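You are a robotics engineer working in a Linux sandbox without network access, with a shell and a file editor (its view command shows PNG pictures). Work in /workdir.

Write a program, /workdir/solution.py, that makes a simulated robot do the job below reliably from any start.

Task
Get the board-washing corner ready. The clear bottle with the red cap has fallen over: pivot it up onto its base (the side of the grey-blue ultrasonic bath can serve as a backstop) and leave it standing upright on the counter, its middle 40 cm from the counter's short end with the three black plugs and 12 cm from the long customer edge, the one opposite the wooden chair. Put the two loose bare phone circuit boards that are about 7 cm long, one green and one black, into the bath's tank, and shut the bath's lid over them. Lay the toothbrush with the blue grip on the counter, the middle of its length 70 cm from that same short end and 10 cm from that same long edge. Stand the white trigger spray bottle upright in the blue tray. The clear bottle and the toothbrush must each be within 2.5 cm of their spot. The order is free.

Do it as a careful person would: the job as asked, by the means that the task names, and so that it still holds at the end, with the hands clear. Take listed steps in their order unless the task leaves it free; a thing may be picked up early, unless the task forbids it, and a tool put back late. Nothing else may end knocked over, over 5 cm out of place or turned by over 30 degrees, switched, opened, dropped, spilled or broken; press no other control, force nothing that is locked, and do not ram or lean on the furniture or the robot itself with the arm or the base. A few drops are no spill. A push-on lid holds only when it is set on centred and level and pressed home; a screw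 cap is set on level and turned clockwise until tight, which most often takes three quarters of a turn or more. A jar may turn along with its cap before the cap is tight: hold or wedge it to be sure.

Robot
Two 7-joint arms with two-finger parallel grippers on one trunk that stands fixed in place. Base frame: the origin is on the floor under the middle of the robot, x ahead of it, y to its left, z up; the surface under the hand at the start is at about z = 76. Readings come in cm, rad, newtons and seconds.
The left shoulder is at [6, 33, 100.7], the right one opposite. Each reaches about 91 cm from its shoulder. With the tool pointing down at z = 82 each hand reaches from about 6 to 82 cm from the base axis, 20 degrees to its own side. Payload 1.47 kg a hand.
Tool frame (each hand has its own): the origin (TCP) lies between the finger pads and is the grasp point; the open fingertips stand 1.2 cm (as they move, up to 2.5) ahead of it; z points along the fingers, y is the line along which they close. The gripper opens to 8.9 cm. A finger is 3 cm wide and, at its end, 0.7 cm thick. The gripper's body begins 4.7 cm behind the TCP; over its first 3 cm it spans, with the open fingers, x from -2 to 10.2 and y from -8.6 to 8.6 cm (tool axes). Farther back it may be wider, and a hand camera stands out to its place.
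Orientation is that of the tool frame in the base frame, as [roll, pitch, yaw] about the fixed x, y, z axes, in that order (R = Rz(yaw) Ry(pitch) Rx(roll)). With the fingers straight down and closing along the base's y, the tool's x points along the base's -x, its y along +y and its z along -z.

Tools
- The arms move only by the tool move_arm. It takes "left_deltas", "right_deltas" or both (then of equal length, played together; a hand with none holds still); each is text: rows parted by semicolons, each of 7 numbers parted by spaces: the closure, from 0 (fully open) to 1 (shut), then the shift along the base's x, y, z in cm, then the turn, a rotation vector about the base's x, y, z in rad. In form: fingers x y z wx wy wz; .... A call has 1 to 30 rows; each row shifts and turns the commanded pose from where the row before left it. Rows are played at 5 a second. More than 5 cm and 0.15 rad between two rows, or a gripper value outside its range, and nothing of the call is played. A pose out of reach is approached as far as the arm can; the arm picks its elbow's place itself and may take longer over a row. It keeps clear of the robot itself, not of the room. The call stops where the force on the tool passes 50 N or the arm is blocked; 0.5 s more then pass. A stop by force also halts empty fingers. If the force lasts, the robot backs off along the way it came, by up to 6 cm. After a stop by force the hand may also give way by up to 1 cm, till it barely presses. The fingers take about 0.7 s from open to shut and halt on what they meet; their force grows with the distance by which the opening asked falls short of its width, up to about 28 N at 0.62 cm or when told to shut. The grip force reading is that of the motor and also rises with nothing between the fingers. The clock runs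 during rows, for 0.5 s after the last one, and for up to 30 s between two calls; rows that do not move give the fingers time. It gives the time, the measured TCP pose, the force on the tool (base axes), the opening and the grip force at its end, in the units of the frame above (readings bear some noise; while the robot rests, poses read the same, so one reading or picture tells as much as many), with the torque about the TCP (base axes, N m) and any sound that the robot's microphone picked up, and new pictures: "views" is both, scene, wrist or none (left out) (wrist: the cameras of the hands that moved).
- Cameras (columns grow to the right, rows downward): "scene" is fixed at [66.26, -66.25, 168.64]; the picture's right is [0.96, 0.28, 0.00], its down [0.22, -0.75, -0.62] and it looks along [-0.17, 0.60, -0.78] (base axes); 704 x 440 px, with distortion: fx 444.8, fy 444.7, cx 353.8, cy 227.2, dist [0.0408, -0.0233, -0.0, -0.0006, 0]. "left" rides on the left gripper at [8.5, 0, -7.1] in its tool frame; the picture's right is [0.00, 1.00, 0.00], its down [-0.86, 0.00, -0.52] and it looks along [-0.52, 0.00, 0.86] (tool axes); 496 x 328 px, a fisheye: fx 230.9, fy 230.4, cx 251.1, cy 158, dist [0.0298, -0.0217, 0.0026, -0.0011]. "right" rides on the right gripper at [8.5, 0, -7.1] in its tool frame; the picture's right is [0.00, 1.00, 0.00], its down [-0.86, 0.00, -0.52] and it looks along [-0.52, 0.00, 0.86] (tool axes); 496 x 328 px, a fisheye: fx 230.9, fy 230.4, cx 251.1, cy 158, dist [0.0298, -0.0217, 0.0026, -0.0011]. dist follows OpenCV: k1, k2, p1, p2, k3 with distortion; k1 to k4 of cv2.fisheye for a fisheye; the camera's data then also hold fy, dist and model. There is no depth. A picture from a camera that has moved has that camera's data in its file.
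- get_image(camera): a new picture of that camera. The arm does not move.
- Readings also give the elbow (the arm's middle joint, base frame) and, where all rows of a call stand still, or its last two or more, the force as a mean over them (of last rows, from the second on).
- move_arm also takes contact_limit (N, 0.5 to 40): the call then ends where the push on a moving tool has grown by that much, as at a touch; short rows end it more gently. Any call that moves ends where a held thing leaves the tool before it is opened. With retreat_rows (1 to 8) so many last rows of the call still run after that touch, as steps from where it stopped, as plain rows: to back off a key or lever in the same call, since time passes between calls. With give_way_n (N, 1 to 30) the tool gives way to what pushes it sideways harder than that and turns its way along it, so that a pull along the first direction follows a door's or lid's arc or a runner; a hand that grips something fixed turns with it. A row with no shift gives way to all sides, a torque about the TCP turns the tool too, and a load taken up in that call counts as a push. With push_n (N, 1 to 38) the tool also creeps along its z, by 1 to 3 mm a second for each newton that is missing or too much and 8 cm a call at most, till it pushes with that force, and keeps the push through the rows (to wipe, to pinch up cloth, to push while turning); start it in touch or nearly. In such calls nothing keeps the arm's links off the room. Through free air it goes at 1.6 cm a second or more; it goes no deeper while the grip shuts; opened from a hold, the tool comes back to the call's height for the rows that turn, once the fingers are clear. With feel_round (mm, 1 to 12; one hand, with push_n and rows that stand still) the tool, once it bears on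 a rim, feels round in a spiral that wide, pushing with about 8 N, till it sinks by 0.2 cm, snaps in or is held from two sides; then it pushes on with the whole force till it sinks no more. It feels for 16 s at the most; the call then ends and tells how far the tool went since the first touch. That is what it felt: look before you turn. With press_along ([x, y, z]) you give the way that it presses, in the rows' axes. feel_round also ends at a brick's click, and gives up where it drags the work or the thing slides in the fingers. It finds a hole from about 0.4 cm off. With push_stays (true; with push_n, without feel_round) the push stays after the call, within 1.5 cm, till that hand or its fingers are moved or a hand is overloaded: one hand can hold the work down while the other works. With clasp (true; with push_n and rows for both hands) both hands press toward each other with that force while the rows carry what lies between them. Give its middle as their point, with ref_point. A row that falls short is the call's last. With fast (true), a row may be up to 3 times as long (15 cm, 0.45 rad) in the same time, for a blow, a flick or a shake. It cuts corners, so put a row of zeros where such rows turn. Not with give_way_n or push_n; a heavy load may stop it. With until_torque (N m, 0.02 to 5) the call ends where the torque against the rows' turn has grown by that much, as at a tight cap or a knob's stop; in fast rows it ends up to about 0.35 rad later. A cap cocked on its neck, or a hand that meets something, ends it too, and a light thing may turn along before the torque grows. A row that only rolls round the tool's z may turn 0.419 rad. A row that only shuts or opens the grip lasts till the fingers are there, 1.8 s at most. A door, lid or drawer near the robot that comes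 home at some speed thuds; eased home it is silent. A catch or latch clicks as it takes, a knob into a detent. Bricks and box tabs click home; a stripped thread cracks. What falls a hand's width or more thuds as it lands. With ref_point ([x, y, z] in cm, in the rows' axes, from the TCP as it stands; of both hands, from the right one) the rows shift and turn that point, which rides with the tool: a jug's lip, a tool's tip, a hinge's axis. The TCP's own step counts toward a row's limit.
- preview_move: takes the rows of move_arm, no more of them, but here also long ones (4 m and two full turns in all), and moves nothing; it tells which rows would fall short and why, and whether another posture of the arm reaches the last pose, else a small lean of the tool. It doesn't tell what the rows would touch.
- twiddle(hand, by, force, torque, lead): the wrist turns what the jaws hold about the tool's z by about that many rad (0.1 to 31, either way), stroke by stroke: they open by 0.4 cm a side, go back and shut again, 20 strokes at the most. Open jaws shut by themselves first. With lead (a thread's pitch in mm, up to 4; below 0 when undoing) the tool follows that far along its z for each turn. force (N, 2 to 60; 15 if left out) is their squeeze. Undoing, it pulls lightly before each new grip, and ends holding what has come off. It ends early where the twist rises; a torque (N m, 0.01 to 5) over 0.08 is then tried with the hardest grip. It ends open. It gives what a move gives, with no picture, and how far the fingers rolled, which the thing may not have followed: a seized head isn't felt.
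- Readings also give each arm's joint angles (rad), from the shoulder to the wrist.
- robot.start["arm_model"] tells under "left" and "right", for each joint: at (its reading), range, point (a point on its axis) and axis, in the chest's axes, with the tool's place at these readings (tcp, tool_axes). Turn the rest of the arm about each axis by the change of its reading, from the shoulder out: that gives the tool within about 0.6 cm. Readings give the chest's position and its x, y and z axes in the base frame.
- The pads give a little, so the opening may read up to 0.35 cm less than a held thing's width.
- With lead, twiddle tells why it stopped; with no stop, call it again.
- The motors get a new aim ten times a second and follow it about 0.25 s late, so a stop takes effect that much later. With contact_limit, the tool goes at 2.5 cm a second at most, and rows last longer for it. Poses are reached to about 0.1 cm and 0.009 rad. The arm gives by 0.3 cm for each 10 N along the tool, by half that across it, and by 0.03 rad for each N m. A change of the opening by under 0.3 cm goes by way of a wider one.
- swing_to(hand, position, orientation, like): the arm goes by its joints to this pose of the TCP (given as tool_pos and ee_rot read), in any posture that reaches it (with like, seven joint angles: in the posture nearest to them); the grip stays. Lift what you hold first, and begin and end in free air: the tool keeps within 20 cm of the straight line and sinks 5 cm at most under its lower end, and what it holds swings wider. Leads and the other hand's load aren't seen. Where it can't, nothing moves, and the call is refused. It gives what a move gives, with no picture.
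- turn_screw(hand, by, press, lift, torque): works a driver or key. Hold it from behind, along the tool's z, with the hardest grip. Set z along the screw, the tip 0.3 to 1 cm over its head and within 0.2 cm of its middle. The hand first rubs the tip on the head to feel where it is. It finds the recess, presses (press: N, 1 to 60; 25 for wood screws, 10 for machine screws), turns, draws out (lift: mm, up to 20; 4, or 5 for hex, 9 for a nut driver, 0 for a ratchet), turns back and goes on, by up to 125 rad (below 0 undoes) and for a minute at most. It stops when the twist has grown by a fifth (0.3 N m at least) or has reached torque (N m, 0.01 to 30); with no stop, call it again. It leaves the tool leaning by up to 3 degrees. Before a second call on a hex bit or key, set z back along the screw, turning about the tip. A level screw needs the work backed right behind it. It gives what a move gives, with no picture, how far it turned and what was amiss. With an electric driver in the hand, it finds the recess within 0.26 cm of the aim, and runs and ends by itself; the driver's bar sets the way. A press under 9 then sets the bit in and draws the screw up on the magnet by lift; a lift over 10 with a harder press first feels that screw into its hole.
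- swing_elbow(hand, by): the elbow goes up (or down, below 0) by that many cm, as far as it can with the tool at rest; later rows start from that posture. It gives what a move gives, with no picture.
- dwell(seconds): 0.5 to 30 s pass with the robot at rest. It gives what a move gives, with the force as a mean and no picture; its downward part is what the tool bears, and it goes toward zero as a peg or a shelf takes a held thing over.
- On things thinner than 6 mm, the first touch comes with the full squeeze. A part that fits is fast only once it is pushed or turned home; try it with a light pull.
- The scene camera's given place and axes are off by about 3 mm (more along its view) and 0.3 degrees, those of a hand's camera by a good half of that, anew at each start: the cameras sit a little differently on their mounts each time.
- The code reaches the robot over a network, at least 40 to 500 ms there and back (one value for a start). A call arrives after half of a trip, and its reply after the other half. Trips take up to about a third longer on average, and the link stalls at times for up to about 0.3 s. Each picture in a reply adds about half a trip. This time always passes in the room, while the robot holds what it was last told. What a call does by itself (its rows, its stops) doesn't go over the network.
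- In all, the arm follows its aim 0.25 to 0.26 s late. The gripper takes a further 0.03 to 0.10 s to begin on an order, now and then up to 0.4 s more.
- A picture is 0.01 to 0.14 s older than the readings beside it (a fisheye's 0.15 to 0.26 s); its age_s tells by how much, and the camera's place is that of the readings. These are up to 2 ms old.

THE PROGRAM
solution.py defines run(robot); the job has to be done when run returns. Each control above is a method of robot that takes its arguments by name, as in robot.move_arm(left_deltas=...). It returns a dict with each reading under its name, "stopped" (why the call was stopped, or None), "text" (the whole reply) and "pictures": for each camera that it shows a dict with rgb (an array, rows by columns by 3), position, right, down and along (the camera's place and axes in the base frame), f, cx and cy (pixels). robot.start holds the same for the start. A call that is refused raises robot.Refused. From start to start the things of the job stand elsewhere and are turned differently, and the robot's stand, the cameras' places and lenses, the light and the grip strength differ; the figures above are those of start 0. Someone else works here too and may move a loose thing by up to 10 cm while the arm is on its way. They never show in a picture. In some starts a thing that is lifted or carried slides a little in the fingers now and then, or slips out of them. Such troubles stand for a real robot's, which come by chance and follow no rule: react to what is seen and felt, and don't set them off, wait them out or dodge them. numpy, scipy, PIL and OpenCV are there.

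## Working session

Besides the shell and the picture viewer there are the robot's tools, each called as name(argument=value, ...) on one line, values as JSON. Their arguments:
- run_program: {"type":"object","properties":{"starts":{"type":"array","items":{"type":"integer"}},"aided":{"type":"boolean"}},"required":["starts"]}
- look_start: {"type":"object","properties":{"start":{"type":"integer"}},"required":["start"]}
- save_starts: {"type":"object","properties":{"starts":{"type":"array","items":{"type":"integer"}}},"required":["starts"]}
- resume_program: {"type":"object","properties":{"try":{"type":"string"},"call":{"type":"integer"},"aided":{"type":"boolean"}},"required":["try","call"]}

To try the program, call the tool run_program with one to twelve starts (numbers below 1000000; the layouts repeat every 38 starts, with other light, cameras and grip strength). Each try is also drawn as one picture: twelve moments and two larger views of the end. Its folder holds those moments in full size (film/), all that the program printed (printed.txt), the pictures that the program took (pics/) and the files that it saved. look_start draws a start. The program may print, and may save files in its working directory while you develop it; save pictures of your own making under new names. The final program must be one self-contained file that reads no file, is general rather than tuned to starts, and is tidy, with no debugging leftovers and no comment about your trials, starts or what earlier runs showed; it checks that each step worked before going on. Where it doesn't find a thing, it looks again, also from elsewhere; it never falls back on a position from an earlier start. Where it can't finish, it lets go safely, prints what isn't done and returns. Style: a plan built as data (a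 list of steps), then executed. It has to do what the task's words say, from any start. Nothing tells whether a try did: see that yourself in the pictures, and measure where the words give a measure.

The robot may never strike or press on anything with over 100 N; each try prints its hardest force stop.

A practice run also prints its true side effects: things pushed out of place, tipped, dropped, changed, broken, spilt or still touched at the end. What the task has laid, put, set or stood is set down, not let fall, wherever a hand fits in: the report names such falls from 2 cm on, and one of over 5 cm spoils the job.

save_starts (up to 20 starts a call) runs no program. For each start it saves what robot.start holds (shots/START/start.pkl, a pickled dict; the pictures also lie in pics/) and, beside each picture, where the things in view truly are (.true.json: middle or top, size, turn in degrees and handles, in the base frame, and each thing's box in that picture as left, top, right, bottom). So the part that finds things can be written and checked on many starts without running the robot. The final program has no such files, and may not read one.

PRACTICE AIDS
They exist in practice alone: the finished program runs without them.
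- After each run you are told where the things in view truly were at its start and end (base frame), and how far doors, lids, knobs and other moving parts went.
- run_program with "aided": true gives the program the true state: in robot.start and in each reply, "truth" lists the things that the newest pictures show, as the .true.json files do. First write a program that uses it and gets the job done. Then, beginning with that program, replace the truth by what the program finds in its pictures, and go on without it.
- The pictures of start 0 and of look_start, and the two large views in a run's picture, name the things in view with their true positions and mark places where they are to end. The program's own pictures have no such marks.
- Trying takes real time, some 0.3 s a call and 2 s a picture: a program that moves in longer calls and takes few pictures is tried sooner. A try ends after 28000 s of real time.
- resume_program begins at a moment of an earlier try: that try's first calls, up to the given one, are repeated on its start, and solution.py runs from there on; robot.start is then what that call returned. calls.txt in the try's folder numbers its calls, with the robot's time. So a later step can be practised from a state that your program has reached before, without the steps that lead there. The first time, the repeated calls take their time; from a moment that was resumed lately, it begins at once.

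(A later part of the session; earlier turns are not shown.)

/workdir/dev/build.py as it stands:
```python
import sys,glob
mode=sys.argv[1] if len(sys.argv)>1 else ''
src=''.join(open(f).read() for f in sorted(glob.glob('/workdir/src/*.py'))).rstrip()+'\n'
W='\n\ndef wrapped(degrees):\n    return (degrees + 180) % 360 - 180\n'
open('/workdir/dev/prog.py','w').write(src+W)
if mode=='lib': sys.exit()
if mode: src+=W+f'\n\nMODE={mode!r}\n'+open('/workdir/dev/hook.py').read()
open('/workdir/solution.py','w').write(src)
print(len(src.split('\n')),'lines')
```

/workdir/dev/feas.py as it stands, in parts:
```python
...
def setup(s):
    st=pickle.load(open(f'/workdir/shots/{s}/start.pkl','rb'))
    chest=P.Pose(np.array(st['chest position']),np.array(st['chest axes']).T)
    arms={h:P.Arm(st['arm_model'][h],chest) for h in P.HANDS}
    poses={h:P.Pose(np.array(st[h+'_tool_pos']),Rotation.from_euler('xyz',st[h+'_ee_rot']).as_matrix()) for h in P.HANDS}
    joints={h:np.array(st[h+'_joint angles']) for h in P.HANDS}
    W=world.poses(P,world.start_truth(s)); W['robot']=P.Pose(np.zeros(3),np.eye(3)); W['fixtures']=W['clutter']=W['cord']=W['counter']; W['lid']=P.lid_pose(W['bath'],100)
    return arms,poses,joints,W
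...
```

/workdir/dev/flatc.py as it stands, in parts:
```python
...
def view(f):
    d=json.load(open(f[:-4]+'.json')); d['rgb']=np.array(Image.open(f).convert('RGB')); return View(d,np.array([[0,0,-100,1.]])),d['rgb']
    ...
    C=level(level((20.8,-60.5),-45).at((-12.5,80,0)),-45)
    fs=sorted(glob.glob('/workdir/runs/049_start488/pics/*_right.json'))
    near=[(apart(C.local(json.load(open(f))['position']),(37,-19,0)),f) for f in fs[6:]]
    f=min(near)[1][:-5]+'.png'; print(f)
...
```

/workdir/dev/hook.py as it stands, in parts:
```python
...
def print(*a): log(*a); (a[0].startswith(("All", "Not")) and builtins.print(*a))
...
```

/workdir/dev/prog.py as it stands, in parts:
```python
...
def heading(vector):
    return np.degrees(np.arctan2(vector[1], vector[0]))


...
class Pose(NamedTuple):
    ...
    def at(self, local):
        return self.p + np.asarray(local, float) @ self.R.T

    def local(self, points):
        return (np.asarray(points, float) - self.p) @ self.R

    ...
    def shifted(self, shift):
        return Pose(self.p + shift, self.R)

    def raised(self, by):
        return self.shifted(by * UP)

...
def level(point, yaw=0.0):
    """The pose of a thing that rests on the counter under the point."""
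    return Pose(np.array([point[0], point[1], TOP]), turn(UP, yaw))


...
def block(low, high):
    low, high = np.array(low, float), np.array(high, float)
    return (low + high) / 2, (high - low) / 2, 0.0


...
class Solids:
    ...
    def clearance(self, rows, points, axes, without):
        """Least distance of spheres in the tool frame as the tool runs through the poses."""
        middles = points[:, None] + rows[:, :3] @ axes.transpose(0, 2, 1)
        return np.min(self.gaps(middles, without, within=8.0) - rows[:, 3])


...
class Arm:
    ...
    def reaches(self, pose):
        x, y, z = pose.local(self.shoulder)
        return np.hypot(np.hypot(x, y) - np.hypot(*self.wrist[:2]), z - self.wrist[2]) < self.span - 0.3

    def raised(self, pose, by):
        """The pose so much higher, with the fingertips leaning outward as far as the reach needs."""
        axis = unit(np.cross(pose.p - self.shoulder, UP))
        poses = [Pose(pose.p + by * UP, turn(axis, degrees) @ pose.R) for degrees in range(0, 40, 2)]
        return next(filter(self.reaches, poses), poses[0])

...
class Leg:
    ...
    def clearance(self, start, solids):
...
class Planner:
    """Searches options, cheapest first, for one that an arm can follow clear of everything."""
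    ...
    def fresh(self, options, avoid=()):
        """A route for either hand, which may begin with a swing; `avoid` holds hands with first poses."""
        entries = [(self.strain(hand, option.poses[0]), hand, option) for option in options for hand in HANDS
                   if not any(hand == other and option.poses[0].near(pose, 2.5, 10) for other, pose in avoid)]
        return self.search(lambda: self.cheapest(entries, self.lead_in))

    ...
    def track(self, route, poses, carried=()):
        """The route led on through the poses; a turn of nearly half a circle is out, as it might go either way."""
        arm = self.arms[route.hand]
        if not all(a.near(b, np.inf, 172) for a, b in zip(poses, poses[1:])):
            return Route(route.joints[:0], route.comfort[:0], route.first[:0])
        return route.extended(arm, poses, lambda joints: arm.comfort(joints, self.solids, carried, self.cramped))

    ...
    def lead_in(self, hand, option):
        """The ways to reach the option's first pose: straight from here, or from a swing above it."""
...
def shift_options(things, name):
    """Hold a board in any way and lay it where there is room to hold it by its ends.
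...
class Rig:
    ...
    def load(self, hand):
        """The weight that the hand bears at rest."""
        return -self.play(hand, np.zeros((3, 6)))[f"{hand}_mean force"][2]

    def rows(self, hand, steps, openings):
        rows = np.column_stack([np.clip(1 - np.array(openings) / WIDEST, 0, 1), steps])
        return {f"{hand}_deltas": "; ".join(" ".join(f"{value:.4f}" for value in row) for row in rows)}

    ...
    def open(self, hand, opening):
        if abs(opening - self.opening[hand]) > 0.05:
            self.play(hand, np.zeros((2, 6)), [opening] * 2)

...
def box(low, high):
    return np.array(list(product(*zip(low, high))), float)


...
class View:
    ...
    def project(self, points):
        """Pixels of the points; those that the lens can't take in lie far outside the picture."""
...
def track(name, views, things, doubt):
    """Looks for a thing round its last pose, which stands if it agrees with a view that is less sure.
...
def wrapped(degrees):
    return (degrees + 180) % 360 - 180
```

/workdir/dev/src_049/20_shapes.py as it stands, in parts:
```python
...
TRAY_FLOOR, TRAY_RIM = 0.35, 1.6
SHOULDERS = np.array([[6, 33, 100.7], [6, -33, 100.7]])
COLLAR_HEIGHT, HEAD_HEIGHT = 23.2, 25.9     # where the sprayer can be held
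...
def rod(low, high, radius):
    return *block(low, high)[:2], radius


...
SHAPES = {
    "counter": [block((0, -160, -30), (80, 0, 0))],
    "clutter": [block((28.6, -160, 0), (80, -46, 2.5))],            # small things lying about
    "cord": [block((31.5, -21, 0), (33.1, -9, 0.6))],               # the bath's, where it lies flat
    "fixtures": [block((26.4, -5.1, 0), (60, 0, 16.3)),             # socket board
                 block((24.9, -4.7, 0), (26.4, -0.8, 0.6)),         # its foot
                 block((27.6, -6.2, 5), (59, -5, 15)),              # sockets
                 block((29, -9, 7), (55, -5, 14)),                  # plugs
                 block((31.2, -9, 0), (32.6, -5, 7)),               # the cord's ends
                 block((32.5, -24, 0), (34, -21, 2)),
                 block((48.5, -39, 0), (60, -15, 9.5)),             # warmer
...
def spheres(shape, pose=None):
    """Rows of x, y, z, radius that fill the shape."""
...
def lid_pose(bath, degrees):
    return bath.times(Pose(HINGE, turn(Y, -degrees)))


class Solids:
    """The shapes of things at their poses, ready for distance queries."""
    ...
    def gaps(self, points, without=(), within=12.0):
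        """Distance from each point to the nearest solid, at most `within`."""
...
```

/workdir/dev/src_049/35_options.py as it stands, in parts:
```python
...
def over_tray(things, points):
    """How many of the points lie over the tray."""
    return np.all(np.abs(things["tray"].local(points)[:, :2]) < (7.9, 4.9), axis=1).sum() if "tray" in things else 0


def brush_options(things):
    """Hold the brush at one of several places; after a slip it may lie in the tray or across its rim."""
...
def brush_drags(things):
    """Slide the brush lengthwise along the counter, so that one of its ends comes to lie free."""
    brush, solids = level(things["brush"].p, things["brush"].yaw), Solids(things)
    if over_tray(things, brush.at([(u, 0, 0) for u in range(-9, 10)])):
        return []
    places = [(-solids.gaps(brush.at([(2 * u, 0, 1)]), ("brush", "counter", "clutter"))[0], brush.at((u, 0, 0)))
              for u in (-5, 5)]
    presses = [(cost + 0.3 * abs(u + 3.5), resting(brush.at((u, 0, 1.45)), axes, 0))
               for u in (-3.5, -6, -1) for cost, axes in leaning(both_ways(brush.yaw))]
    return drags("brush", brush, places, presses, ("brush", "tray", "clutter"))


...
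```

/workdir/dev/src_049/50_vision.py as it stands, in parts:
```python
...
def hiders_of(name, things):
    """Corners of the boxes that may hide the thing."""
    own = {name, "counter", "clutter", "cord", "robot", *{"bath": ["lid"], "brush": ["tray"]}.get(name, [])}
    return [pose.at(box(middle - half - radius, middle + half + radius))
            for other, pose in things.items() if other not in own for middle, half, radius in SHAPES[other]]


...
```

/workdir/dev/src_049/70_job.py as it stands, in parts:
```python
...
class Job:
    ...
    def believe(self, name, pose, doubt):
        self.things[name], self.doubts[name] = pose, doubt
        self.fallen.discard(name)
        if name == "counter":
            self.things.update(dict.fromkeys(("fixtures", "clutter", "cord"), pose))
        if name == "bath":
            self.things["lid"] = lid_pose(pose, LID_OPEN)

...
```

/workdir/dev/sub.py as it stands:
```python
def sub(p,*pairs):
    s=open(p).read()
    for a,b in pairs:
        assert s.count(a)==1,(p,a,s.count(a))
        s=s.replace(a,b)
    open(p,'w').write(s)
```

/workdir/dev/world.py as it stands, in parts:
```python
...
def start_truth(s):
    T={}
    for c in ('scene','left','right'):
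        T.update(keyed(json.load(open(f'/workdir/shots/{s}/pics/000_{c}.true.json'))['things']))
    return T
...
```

View /workdir/v/a.png

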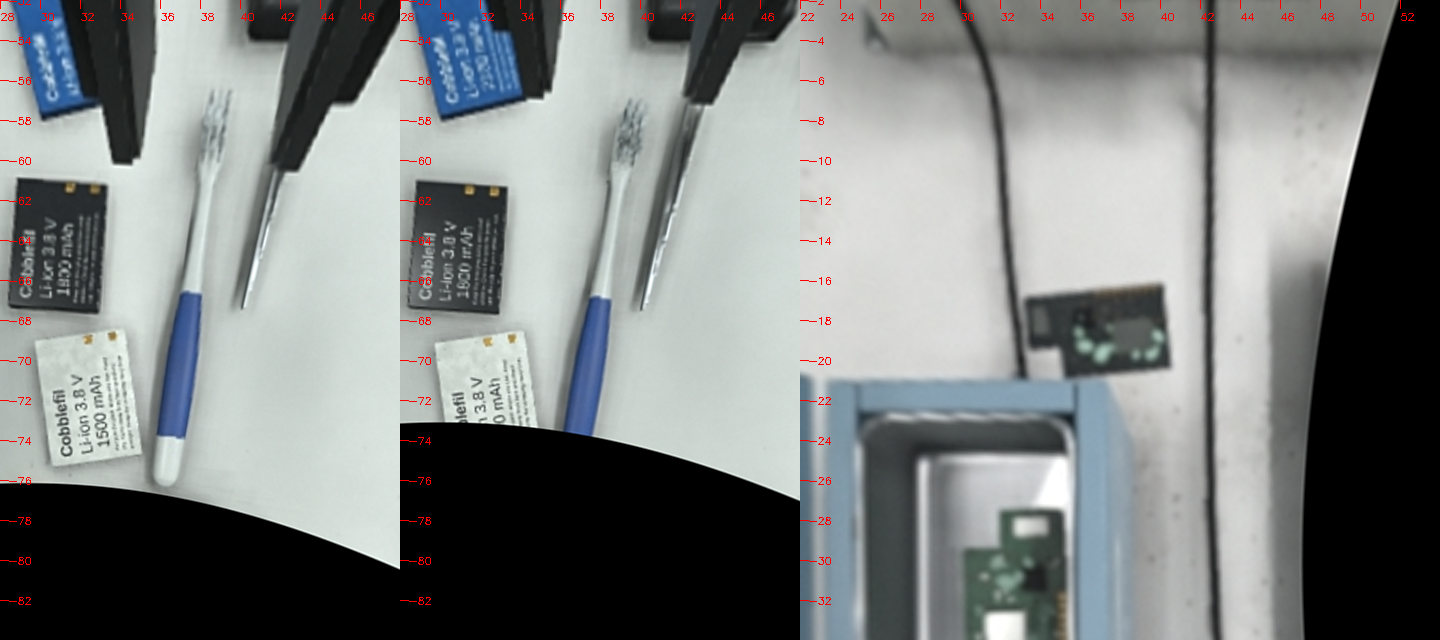

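```bash
cd /workdir; export OMP_NUM_THREADS=1; cat > /tmp/plug.py <<'E'
import sys; sys.path.insert(0,'/workdir/dev')
from flatc import *
C=level(level((20.8,-60.5),-45).at((-12.5,80,0)),-45)
d='/workdir/runs/049_start488/pics/'
out=[]
B=[block((x-2.1,-8.2,9),(x+2.1,-5,14)) for x in (32,42.5,53)]
for f,crop in (('189_right.png',None),('189_scene.png',None)):
    v,rgb=view(d+f); print(C.local(v.origin)); s=4; im=cv2.resize(rgb,None,fx=s,fy=s,interpolation=cv2.INTER_CUBIC); allp=[]
    for m,h,r in B:
        c=box(m-h,m+h); p=(v.project(C.at(c))+.5)*s; allp.append(p)
        for i in range(8):
            for j in range(i):
                if (c[i]!=c[j]).sum()==1: cv2.line(im,p[i].astype(int).tolist(),p[j].astype(int).tolist(),(255,255,0),1)
    m=np.vstack(allp).mean(0).astype(int); out.append(np.array(Image.fromarray(im).crop((m[0]-330,m[1]-380,m[0]+330,m[1]+380))))
Image.fromarray(np.hstack(out)).save('/workdir/v/a.png')
E
python3 /tmp/plug.py; grep -h -A12 '"ultrasonic bath plug"' shots/*/pics/000_scene.true.json | tr -d ' \n' | head -c 500
```

```text
[ 42.14898734 -31.2308453   34.12      ]
[ -12.26287948 -138.68986284   81.84      ]
{"time_s":0.0,"things":[{"name":"bathfluidbottle","centre":[57.8,19.9,79.2],"size":[6.6,6.6,19.8],"yaw":90.0,"tilt":90,"foot_top_z":[75.1,83.3],"box":[436,272,488,354]},{"name":"customerside","top":[52.5,-28.0,76.0],"size":[140.0,23.0],"yaw":90.0},{"name":"corrodedgreenphoneboard","centre":[51.1,28.6,76.1],"size":[7.2,4.4,0.3],"yaw":23.0,"tilt":0,"foot_top_z":[76.0,76.3],"box":[505,289,531,323]},{"name":"ultrasonictank","top":[73.5,20.0,81.3],"size":[12.4,7.0],"yaw":90.0},{"name":"corrodedblackp
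```

View /workdir/v/a.png

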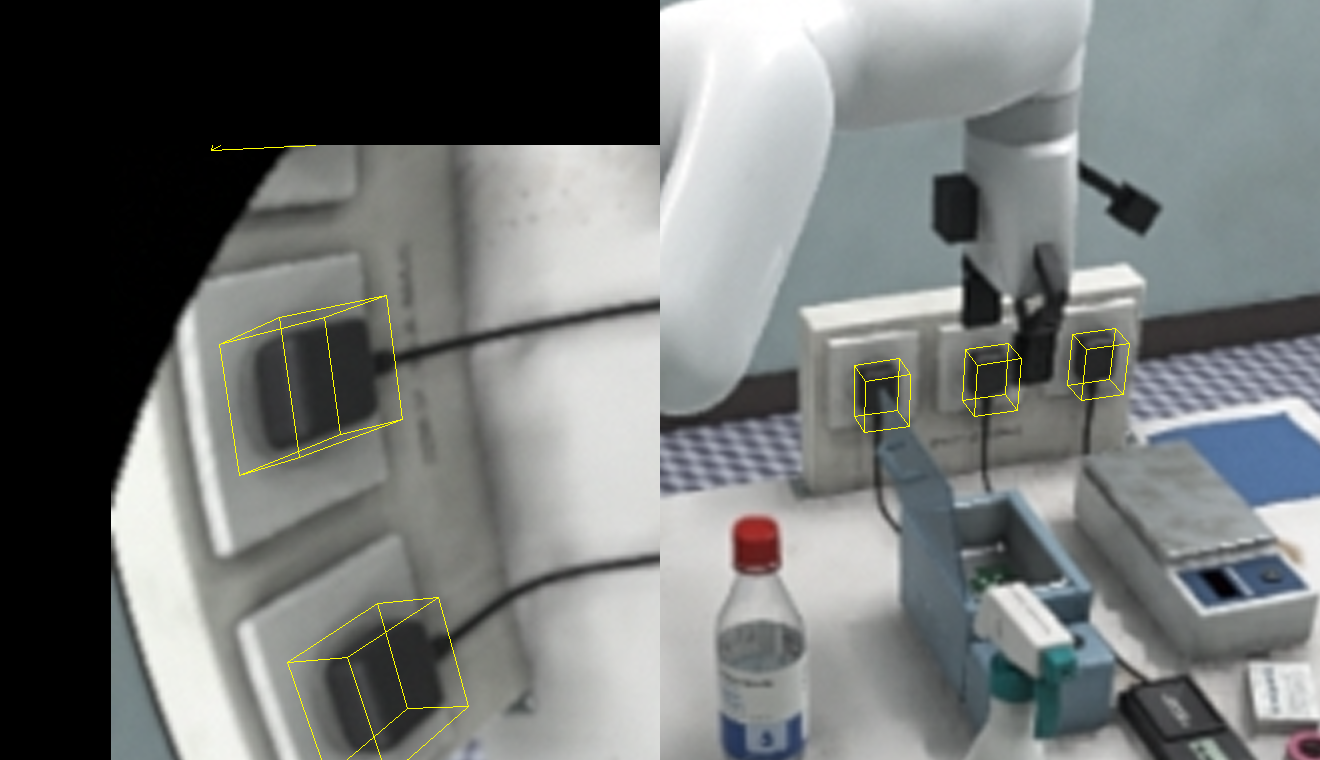

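```bash
cd /workdir; export OMP_NUM_THREADS=1 OPENBLAS_NUM_THREADS=1
cat > dev/pocket.py <<'E'
import os; os.environ['OMP_NUM_THREADS']='1'
from feas import *
def scene(k):
    rng=np.random.default_rng(k); arms,poses,joints,W=setup(32 if k==0 else k%38); C=W['counter']
    W['bottle']=P.level(C.at(P.BOTTLE_SPOT)); W.pop('black board',None); n='green board'
    while True:
        c=(rng.uniform(28,40),rng.uniform(-22,-11),0); b=P.level(C.at(c),rng.uniform(-180,180))
        if P.Solids(W).gaps(P.spheres(P.SHAPES['board'],b.raised(.3))[:,:3],(n,'cord','counter','fixtures')).min()>0: break
    if k==0: c=(36.7,-18.5,0); b=P.level(C.at(c),141)
    W[n]=b; return arms,poses,joints,W,n,c
def one(k):
    arms,poses,joints,W,n,c=scene(k); out=''; b=W[n]; t0=time.time()
    for _ in range(3):
        for l,o in (('T',P.tank_options),('S',P.shift_options),('D',P.board_drags)):
            r=P.Planner(arms,poses,joints,P.Solids(W)).fresh(o(W,n))
            if r: break
        out+=l if r else '-'
        if not r or l!='D': break
        W[n]=W[n].shifted((r.legs['drag'].poses[-1].p-r.legs['reach'].poses[-1].p)*[1,1,0]); q=W['counter'].local(W[n].p); out+='(%.0f,%.0f)'%tuple(q[:2])
        if q[0]<26: out+='S'; break
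    return f'{k}:({c[0]:.0f},{c[1]:.0f},{P.wrapped(b.yaw-W["counter"].yaw):.0f}){out}',time.time()-t0
if __name__=='__main__':
    from multiprocessing import Pool
    R=list(Pool(2).imap(one,range(40))); print('  '.join(r[0] for r in R)); print(sum(r[0][-1] in 'ST' for r in R),'of',len(R),'max s',max(r[1] for r in R))
E
python3 dev/build.py lib; time python3 dev/pocket.py
python3 - <<'E'
import sys; sys.path.insert(0,'dev')
from sub import sub
sub('src/20_shapes.py',
('''    "cord": [block((31.5, -21, 0), (33.1, -9, 0.6))],               # the bath's, where it lies flat
''','''    "tweezers": [rod((39.7, -67.3, 0.4), (40.2, -65, 0.4), 0.4), rod((40.5, -65, 0.5), (42.8, -56, 0.5), 0.5)],
    "cord": [block((31.5, -21, 0), (33.1, -9, 0.6)),                # the bath's, where it lies flat
             block((42.2, -46, 0), (43, -9, 0.5))],                 # the charger's
'''),
('''                 block((29, -9, 7), (55, -5, 14)),                  # plugs
                 block((31.2, -9, 0), (32.6, -5, 7)),               # the cord's ends
''','''                 *(block((x - 2.2, -8.3, 8.7), (x + 2.2, -5, 14.2)) for x in PLUGS),
                 *(block((x - 0.7, -9, 0), (x + 0.6, -5, 9)) for x in PLUGS),       # the cords' ends
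'''),
('''SHOULDERS =''','''PLUGS = (32.0, 42.5, 53.0)                  # their distances from the customer edge
SHOULDERS ='''))
sub('src/70_job.py',('("fixtures", "clutter", "cord")','("fixtures", "clutter", "tweezers", "cord")'))
sub('src/50_vision.py',('"clutter", "cord", "robot"','"clutter", "tweezers", "cord", "robot"'))
sub('dev/feas.py',("W['fixtures']=W['clutter']","W['fixtures']=W['tweezers']=W['clutter']"))
E
python3 dev/build.py lib; python3 dev/pocket.py
```

```text
0:(37,-18,-174)-  1:(34,-12,-128)-  2:(31,-19,113)D(10,-8)S  3:(29,-19,108)D(18,-20)S  4:(39,-16,171)S  5:(38,-13,6)-  6:(34,-18,-47)S  7:(36,-12,99)-  8:(32,-11,-65)-  9:(38,-19,37)S  10:(39,-20,118)-  11:(30,-17,37)S  12:(31,-12,-112)D(18,-16)S  13:(38,-13,112)-  14:(38,-18,73)S  15:(36,-13,-56)-  16:(35,-17,-146)-  17:(38,-20,21)-  18:(33,-14,-79)D(18,-16)S  19:(33,-12,-81)-  20:(31,-17,-136)T  21:(37,-15,76)-  22:(32,-20,-148)D(14,-16)S  23:(36,-15,-134)-  24:(32,-18,27)S  25:(40,-13,-136)-  26:(34,-19,-156)D(18,-16)S  27:(36,-19,-136)-  28:(38,-12,96)-  29:(29,-16,7)S  30:(31,-17,-147)T  31:(34,-15,-166)D(18,-16)S  32:(30,-16,1)S  33:(33,-16,147)-  34:(28,-12,-93)D(22,-16)S  35:(32,-17,157)D(18,-16)S  36:(30,-18,142)D(10,-20)S  37:(36,-15,-155)-  38:(34,-19,79)-  39:(34,-16,-131)-
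20 of 40 max s 3.536512613296509
0:(37,-18,-174)-  1:(34,-12,-128)-  2:(31,-19,113)D(10,-8)S  3:(29,-19,108)D(18,-16)S  4:(39,-16,171)S  5:(38,-13,6)-  6:(34,-18,-47)S  7:(36,-12,99)-  8:(32,-11,-65)-  9:(38,-19,37)-  10:(39,-20,118)-  11:(30,-17,37)S  12:(31,-12,-112)D(18,-16)S  13:(38,-13,112)-  14:(38,-18,73)S  15:(36,-13,-56)-  16:(35,-17,-146)-  17:(38,-20,21)-  18:(33,-14,-79)D(18,-16)S  19:(33,-12,-81)-  20:(31,-17,-136)T  21:(37,-15,76)T  22:(32,-20,-148)D(14,-16)S  23:(36,-15,-134)-  24:(32,-18,27)T  25:(40,-13,-136)-  26:(34,-19,-156)D(18,-16)S  27:(36,-19,-136)-  28:(38,-12,96)-  29:(29,-16,7)S  30:(31,-17,-147)T  31:(34,-15,-166)D(18,-16)S  32:(30,-16,1)S  33:(33,-16,147)S  34:(28,-12,-93)S  35:(32,-17,157)D(18,-16)S  36:(30,-18,142)S  37:(36,-15,-155)-  38:(34,-19,79)-  39:(34,-16,-131)-
21 of 40 max s 3.855381488800049
real	0m28.339s
user	0m54.095s
sys	0m0.168s
```

```bash
cd /workdir; export OMP_NUM_THREADS=1 OPENBLAS_NUM_THREADS=1
cat > dev/pocket2.py <<'E'
from pocket import *
np.set_printoptions(precision=1,suppress=True)
def parts(W):
    out={}
    for k in W:
        for i,b in enumerate(P.SHAPES[k]):
            if k in ('fixtures','cord'): P.SHAPES[f'{k}{i}']=[b]
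    return {**{k:v for k,v in W.items() if k!='fixtures'},**{f'fixtures{i}':W['fixtures'] for i in range(len(P.SHAPES['fixtures']))}}
def why(k):
    arms,poses,joints,W,n,c=scene(k); S=P.Solids(W); rows=[]
    for o in P.shift_options(W,n):
        g=o.legs['reach'].clearance(o.poses[0],S); rows.append((g,o))
    rows.sort(key=lambda r:-r[0]); out=f'{k} {np.round(c[:2])} {P.wrapped(W[n].yaw-W["counter"].yaw):.0f} corner {W["counter"].p[:2]} nfree {sum(r[0]>.15 for r in rows)}'
    V=parts(W)
    for g,o in rows[:2]:
        b={m:round(x,1) for m in V if (x:=o.legs['reach'].clearance(o.poses[0],P.Solids({m:V[m]})))<.3}
        R=o.poses[-1].R; out+=f'\n    g{g:.2f} w{o.legs["reach"].grip.width} cam{P.wrapped(P.heading(R[:,0])-W["counter"].yaw):.0f} pitch{np.degrees(np.arcsin(R[2,0])):.0f} reach {[a.reaches(o.poses[-1]) for a in arms.values()]} { {k:float(v) for k,v in b.items()} }'.replace('np.','')
    return out
from multiprocessing import Pool
for l in Pool(2).imap(why,[0,1,5,7,8,9,10,13,15,16,17,19,23,25,27,28,37,38,39]): print(l)
E
python3 dev/pocket2.py
```

```text
0 [ 37. -18.] -174 corner [68.5  4.9] nfree 4
    g0.30 w4.4 cam-174 pitch15 reach [False_, False_] {'bath': 0.3}
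    g0.30 w4.4 cam-174 pitch15 reach [False_, False_] {'bath': 0.3}
1 [ 34. -12.] -128 corner [40. 47.] nfree 0
    g-0.75 w4.4 cam-128 pitch-15 reach [True_, False_] {'cord': 0.0, 'lid': 0.2, 'fixtures3': -0.1, 'fixtures6': -0.8}
    g-0.75 w4.4 cam-128 pitch-15 reach [True_, False_] {'cord': 0.0, 'fixtures3': -0.4, 'fixtures6': -0.8}
5 [ 38. -13.] 6 corner [35. 52.] nfree 0
    g-0.15 w4.4 cam6 pitch15 reach [True_, False_] {'fixtures2': -0.2, 'fixtures3': -0.1}
    g-0.23 w4.4 cam6 pitch0 reach [True_, False_] {'fixtures2': -0.2}
7 [ 36. -12.] 99 corner [40. 47.] nfree 0
    g-0.60 w4.4 cam99 pitch42 reach [False_, False_] {'bath': 0.1, 'cord': -0.6}
    g-0.60 w4.4 cam99 pitch30 reach [False_, False_] {'bath': -0.4, 'cord': -0.6}
8 [ 32. -11.] -65 corner [30. 52.] nfree 0
    g0.12 w4.4 cam115 pitch42 reach [True_, False_] {'fixtures3': 0.1}
    g-0.24 w7.2 cam25 pitch42 reach [True_, False_] {'cord': -0.2, 'fixtures6': 0.0}
9 [ 38. -19.] 37 corner [35. 57.] nfree 12
    g0.86 w4.4 cam37 pitch-30 reach [False_, False_] {}
    g0.86 w4.4 cam-143 pitch30 reach [False_, False_] {}
10 [ 39. -20.] 118 corner [45. 57.] nfree 0
    g-0.35 w4.4 cam118 pitch-15 reach [False_, False_] {'cord': -0.3, 'fixtures3': -0.2, 'fixtures6': 0.0}
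    g-0.35 w4.4 cam-62 pitch15 reach [False_, False_] {'cord': -0.3}
13 [ 38. -13.] 112 corner [35. 52.] nfree 7
    g0.40 w4.4 cam112 pitch42 reach [False_, False_] {}
    g0.37 w4.4 cam-68 pitch-30 reach [True_, False_] {}
15 [ 36. -13.] -56 corner [35. 57.] nfree 2
    g0.37 w4.4 cam-56 pitch-30 reach [False_, False_] {}
    g0.37 w4.4 cam-56 pitch-30 reach [False_, False_] {}
16 [ 35. -17.] -146 corner [40. 52.] nfree 6
    g1.21 w4.4 cam34 pitch15 reach [True_, False_] {}
    g1.21 w4.4 cam34 pitch15 reach [True_, False_] {}
17 [ 38. -20.] 21 corner [35. 52.] nfree 0
    g-0.09 w4.4 cam-159 pitch30 reach [False_, False_] {'bath': -0.1, 'fixtures10': -0.1}
    g-0.34 w4.4 cam-159 pitch30 reach [False_, False_] {'bath': -0.1, 'fixtures10': -0.3}
19 [ 33. -12.] -81 corner [40. 52.] nfree 0
    g0.10 w4.4 cam-81 pitch-30 reach [True_, False_] {'fixtures3': 0.1}
    g-0.11 w4.4 cam99 pitch42 reach [True_, False_] {'fixtures3': -0.1}
23 [ 36. -15.] -134 corner [35. 52.] nfree 2
    g0.34 w4.4 cam-134 pitch-15 reach [True_, False_] {}
    g0.24 w4.4 cam-134 pitch-30 reach [True_, False_] {'lid': 0.2}
25 [ 40. -13.] -136 corner [40. 57.] nfree 1
    g0.26 w4.4 cam-136 pitch-30 reach [True_, False_] {'bath': 0.3}
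    g0.03 w4.4 cam-136 pitch-15 reach [True_, False_] {'cord': 0.0}
27 [ 36. -19.] -136 corner [40. 52.] nfree 7
    g0.73 w4.4 cam-136 pitch15 reach [False_, False_] {}
    g0.73 w4.4 cam-136 pitch15 reach [False_, False_] {}
28 [ 38. -12.] 96 corner [35. 52.] nfree 2
    g0.16 w4.4 cam96 pitch30 reach [True_, False_] {'cord': 0.2}
    g0.16 w4.4 cam96 pitch30 reach [True_, False_] {'cord': 0.2}
37 [ 36. -15.] -155 corner [40. 52.] nfree 4
    g0.71 w4.4 cam-155 pitch0 reach [False_, False_] {}
    g0.71 w4.4 cam-155 pitch0 reach [False_, False_] {}
38 [ 34. -19.] 79 corner [35. 52.] nfree 13
    g0.76 w4.4 cam-101 pitch15 reach [True_, False_] {}
    g0.76 w4.4 cam-101 pitch15 reach [True_, False_] {}
39 [ 34. -16.] -131 corner [40. 47.] nfree 4
    g0.69 w7.2 cam-41 pitch-15 reach [True_, False_] {}
    g0.69 w7.2 cam-41 pitch-15 reach [True_, False_] {}
```

```bash
cd /workdir; export OMP_NUM_THREADS=1 OPENBLAS_NUM_THREADS=1
cat > dev/pocket3.py <<'E'
from pocket import *
import collections
def why(k):
    arms,poses,joints,W,n,c=scene(k); S=P.Solids(W); pl=P.Planner(arms,poses,joints,S); pl.cramped=True; cnt=collections.Counter()
    for o in P.shift_options(W,n):
        if o.legs['reach'].clearance(o.poses[0],S)<.15: continue
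        for h,a in arms.items():
            if not a.reaches(o.poses[-1]): continue
            if not a.reaches(o.poses[0]): cnt['look out of reach']+=1; continue
            r=pl.lead_in(h,o)
            if r is None: cnt['lead-in blocked']+=1; continue
            if not len(r.joints): cnt['lead-in ik']+=1; continue
            r=pl.track(r,[o.poses[0],*o.poses])
            if not len(r.joints): cnt['reach ik']+=1; continue
            for t in o.then():
                st=o.poses[-1]; bad=[]
                for kk,leg in t.legs.items():
                    if leg.clearance(st,S)<.15: bad.append(kk+':'+','.join(m for m in W if leg.clearance(st,P.Solids({m:W[m]}))<.15))
                    st=leg.poses[-1]
                cnt[' '.join(bad[:1]) or ('far' if not all(map(a.reaches,t.poses)) else 'ik')]+=1
    return k,dict(cnt)
from multiprocessing import Pool
for l in Pool(2).imap(why,[13,16,23,25,27,28,37,38,39]): print(l)
E
python3 dev/pocket3.py
```

```text
(13, {'look out of reach': 4, 'carry:lid': 9, 'carry:fixtures': 10, 'carry:fixtures,lid': 5})
(16, {'lift:fixtures': 120, 'lead-in blocked': 1})
(23, {'lead-in blocked': 2})
(25, {'lead-in blocked': 1})
(27, {'lift:fixtures': 48})
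(28, {'carry:lid': 14, 'carry:fixtures': 16, 'carry:fixtures,lid': 18})
(37, {})
(38, {'lift:fixtures': 264, 'lead-in blocked': 2})
(39, {'look out of reach': 4})
```

```bash
cd /workdir; export OMP_NUM_THREADS=1 OPENBLAS_NUM_THREADS=1
python3 - <<'E'
import sys; sys.path.insert(0,'dev')
from sub import sub
sub('src/20_shapes.py',
('''                 *(block((x - 2.2, -8.3, 8.7), (x + 2.2, -5, 14.2)) for x in PLUGS),
                 *(block((x - 0.7, -9, 0), (x + 0.6, -5, 9)) for x in PLUGS),       # the cords' ends
''','''                 block((29, -9, 7), (55, -5, 14)),                  # plugs
                 block((31.2, -9, 0), (32.6, -5, 7)),               # the cord's ends
'''),
('''PLUGS = (32.0, 42.5, 53.0)                  # their distances from the customer edge
''',''))
sub('src/35_options.py',
('''    """Slide the brush lengthwise along the counter, so that one of its ends comes to lie free."""
''','''    """Slide the brush lengthwise so that one of its ends comes to lie free, but not in the tray or among the clutter."""
'''),
('''    if over_tray(things, brush.at([(u, 0, 0) for u in range(-9, 10)])):
''','''    if over_tray(things, brush.at([(u, 0, 0) for u in range(-9, 10)])) or things["counter"].local(brush.p)[0] > 34:
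'''))
E
python3 dev/build.py lib
cat > /tmp/br.py <<'E'
import sys; sys.path.insert(0,'/workdir/dev')
from feas import *
def one(s):
    arms,poses,joints,W=setup(s); C=W['counter']
    W['bottle']=P.level(C.at(P.BOTTLE_SPOT)); W['lid']=P.lid_pose(W['bath'],0)
    for b in P.BOARDS: W.pop(b,None)
    W.setdefault('brush',P.level(C.at((37.5,-67,0)),C.yaw+82)); W.setdefault('tray',P.level(C.at((22,-64,0)),C.yaw+90))
    out='%d spr%s '%(s,np.round(C.local(W['sprayer'].p)[:2]) if 'sprayer' in W else None); b0=W['brush']
    for stage in (0,1):
        res=[]
        for d in ((0,0),(.4,.3),(-.3,-.3),(.4,-.3),(-.3,.4)):
            W['brush']=b0.shifted(C.R@np.array([*d,0]))
            pl=P.Planner(arms,poses,joints,P.Solids(W)); r=pl.fresh(P.brush_options(W))
            if not r: res.append('--'); continue
            g=r.legs['reach'].poses[-1]; u=W['brush'].local(g.at((0,0,2.4)))[0]
            res.append('%s%+.0f/%.1f'%(r.hand[0],u,r.legs['reach'].clearance(r.poses[0],P.Solids({'tweezers':C}))))
        out+=' '.join(res)+' | '
        if '--' not in res: break
        W['sprayer']=P.level(W['tray'].p,W['tray'].yaw)
    return out
from multiprocessing import Pool
for l in Pool(2).imap(one,range(38)): print(l,flush=True)
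E
python3 /tmp/br.py
```

```text
0 spr[  9. -95.] r-4/1.5 r-4/1.2 r-2/0.8 r-4/1.8 r-4/1.3 | 
1 spr[  13. -114.] r-4/1.6 r-4/1.2 r-2/0.9 r-4/1.8 r-4/1.3 | 
2 spr[ 11. -90.] r-4/1.5 r-4/1.2 r-2/0.8 r-4/1.8 r-4/1.3 | 
3 spr[  15. -108.] r-4/1.5 r-4/1.2 r-2/0.8 r-4/1.8 r-4/1.3 | 
4 spr[  5. -93.] r-1/1.0 r-1/0.9 r-2/0.9 r-2/0.7 r-1/1.1 | 
5 spr[   5. -102.] r-4/1.5 r-4/1.2 r-2/0.8 r-4/1.8 r-4/1.3 | 
6 spr[  12. -119.] r-4/1.5 r-4/1.2 r-2/0.8 r-4/1.8 r-4/1.3 | 
7 spr[  11. -115.] r-4/1.6 r-4/1.2 r-2/0.9 r-4/1.8 r-4/1.3 | 
8 spr[ 16. -92.] r-4/1.5 r-4/1.2 r-2/0.8 r-4/1.8 r-4/1.3 | 
9 spr[   7. -106.] r-4/1.6 r-4/1.2 r-2/0.8 r-2/0.6 r-4/1.3 | 
10 spr[   5. -118.] r-1/1.0 r-4/2.7 r-1/1.1 r-4/3.2 r-1/1.1 | 
11 spr[  22. -115.] r-4/1.5 r-4/1.2 r-2/0.8 r-4/1.8 r-4/1.3 | 
12 spr[  19. -107.] r-1/1.0 r-1/0.9 r-2/0.9 r-2/0.7 r-1/1.1 | 
13 spr[  21. -113.] r-4/1.5 r-4/1.2 r-2/0.8 r-4/1.8 r-4/1.3 | 
14 spr[  9. -98.] r-4/1.5 r-4/1.2 r-2/0.8 r-4/1.8 r-4/1.3 | 
15 spr[ 13. -96.] r-4/1.6 r-4/1.2 r-2/0.8 r-2/0.6 r-4/1.3 | 
16 spr[   3. -102.] r-1/1.0 r-1/0.9 r-2/0.9 r-2/0.7 r-1/1.1 | 
17 spr[  14. -123.] r-4/1.5 r-4/1.2 r-2/0.8 r-4/1.8 r-4/1.3 | 
18 spr[   5. -103.] r-1/1.0 r-1/0.9 r-2/0.9 r-2/0.7 r-1/1.1 | 
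19 spr[  4. -91.] r-1/1.0 r-1/0.9 r-2/0.9 r-2/0.7 r-1/1.1 | 
20 spr[  12. -102.] r-1/1.0 r-1/0.9 r-2/0.9 r-2/0.7 r-1/1.1 | 
21 spr[ 11. -93.] r-1/1.0 r-1/0.9 r-2/0.9 r-2/0.7 r-1/1.1 | 
22 spr[  23. -114.] r-4/1.6 r-4/1.2 r-2/0.9 r-4/1.8 r-4/1.3 | 
23 spr[   5. -122.] r-4/1.5 r-4/1.2 r-2/0.8 r-4/1.8 r-4/1.3 | 
24 spr[  10. -124.] r-4/1.5 r-4/1.2 r-2/0.8 r-4/1.8 r-4/1.3 | 
25 spr[   7. -122.] r-1/1.0 r-1/0.9 r-2/0.9 r-2/0.7 r-1/1.1 | 
26 spr[  5. -94.] r-4/1.5 r-4/1.2 r-2/0.8 r-4/1.8 r-4/1.3 | 
27 spr[  14. -113.] r-1/1.0 r-1/0.9 r-2/0.9 r-2/0.7 r-1/1.1 | 
28 spr[ 21. -98.] r-4/1.5 r-4/1.2 r-2/0.8 r-4/1.8 r-4/1.3 | 
29 spr[  24. -109.] r-1/1.0 r-1/0.9 r-2/0.9 r-2/0.7 r-1/1.1 | 
30 spr[  15. -101.] r-1/1.0 r-1/0.9 r-2/0.9 r-2/0.7 r-1/1.1 | 
31 spr[  3. -97.] r-1/1.0 r-1/0.9 r-2/0.9 r-2/0.7 r-1/1.1 | 
32 spr[   9. -107.] r-3/1.2 r-3/1.0 r-3/1.5 r-3/1.4 r-3/1.1 | 
33 spr[  10. -113.] r-1/1.0 r-1/0.9 r-2/0.9 r-2/0.7 r-1/1.1 | 
34 spr[  21. -104.] r-4/1.5 r-4/1.2 r-2/0.8 r-4/1.8 r-4/1.3 | 
35 spr[ 20. -79.] r-7/3.6 r-4/1.2 r-7/3.6 r-7/3.6 r-4/1.3 | 
36 spr[ 18. -97.] r-1/1.0 r-1/0.9 r-2/0.9 r-2/0.7 r-1/1.1 | 
37 spr[   7. -116.] r-1/1.0 r-1/0.9 r-2/0.9 r-2/0.7 r-1/1.1 | 
```

```bash
cd /workdir; export OMP_NUM_THREADS=1 OPENBLAS_NUM_THREADS=1
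python3 dev/build.py; cp solution.py dev/solution_050.py; cp -r src dev/src_050; awk 'length>125' solution.py
cat > dev/tanks.py <<'E'
from flatc import *
import prog as P, world
def one(d):
    n=int(d.split('start')[-1]); W=world.poses(P,world.start_truth(n%38)); bath=W['bath']; c=[]
    for f in sorted(glob.glob(d+'/pics/*_left.json')+glob.glob(d+'/pics/*_right.json')):
        p=bath.local(json.load(open(f))['position'])
        if 2<p[0]<11 and abs(p[1])<2 and 33<p[2]<39: c.append(f[:-5]+'.png')
    v,rgb=view(c[-1]); s=20; xs=np.arange(-5,5,1/s); ys=np.arange(8,-8,-1/s)
    im=cv2.remap(rgb,v.project(bath.at(np.stack(np.broadcast_arrays(xs[None],ys[:,None],5.5),-1))).astype(np.float32),None,cv2.INTER_CUBIC)
    cv2.putText(im,f'{n} {c[-1].split("/")[-1][:3]}',(4,16),0,.55,(255,0,0),2); return im
ims=[one(d) for r in sys.argv[1:] for d in sorted(glob.glob(f'/workdir/runs/{r}_start*'))]
ims+=[ims[0]*0]*(-len(ims)%6)
Image.fromarray(np.vstack([np.hstack(ims[i:i+6]) for i in range(0,len(ims),6)])).save('/workdir/v/a.png')
E
python3 dev/tanks.py 049
```

```text
1910 lines
```

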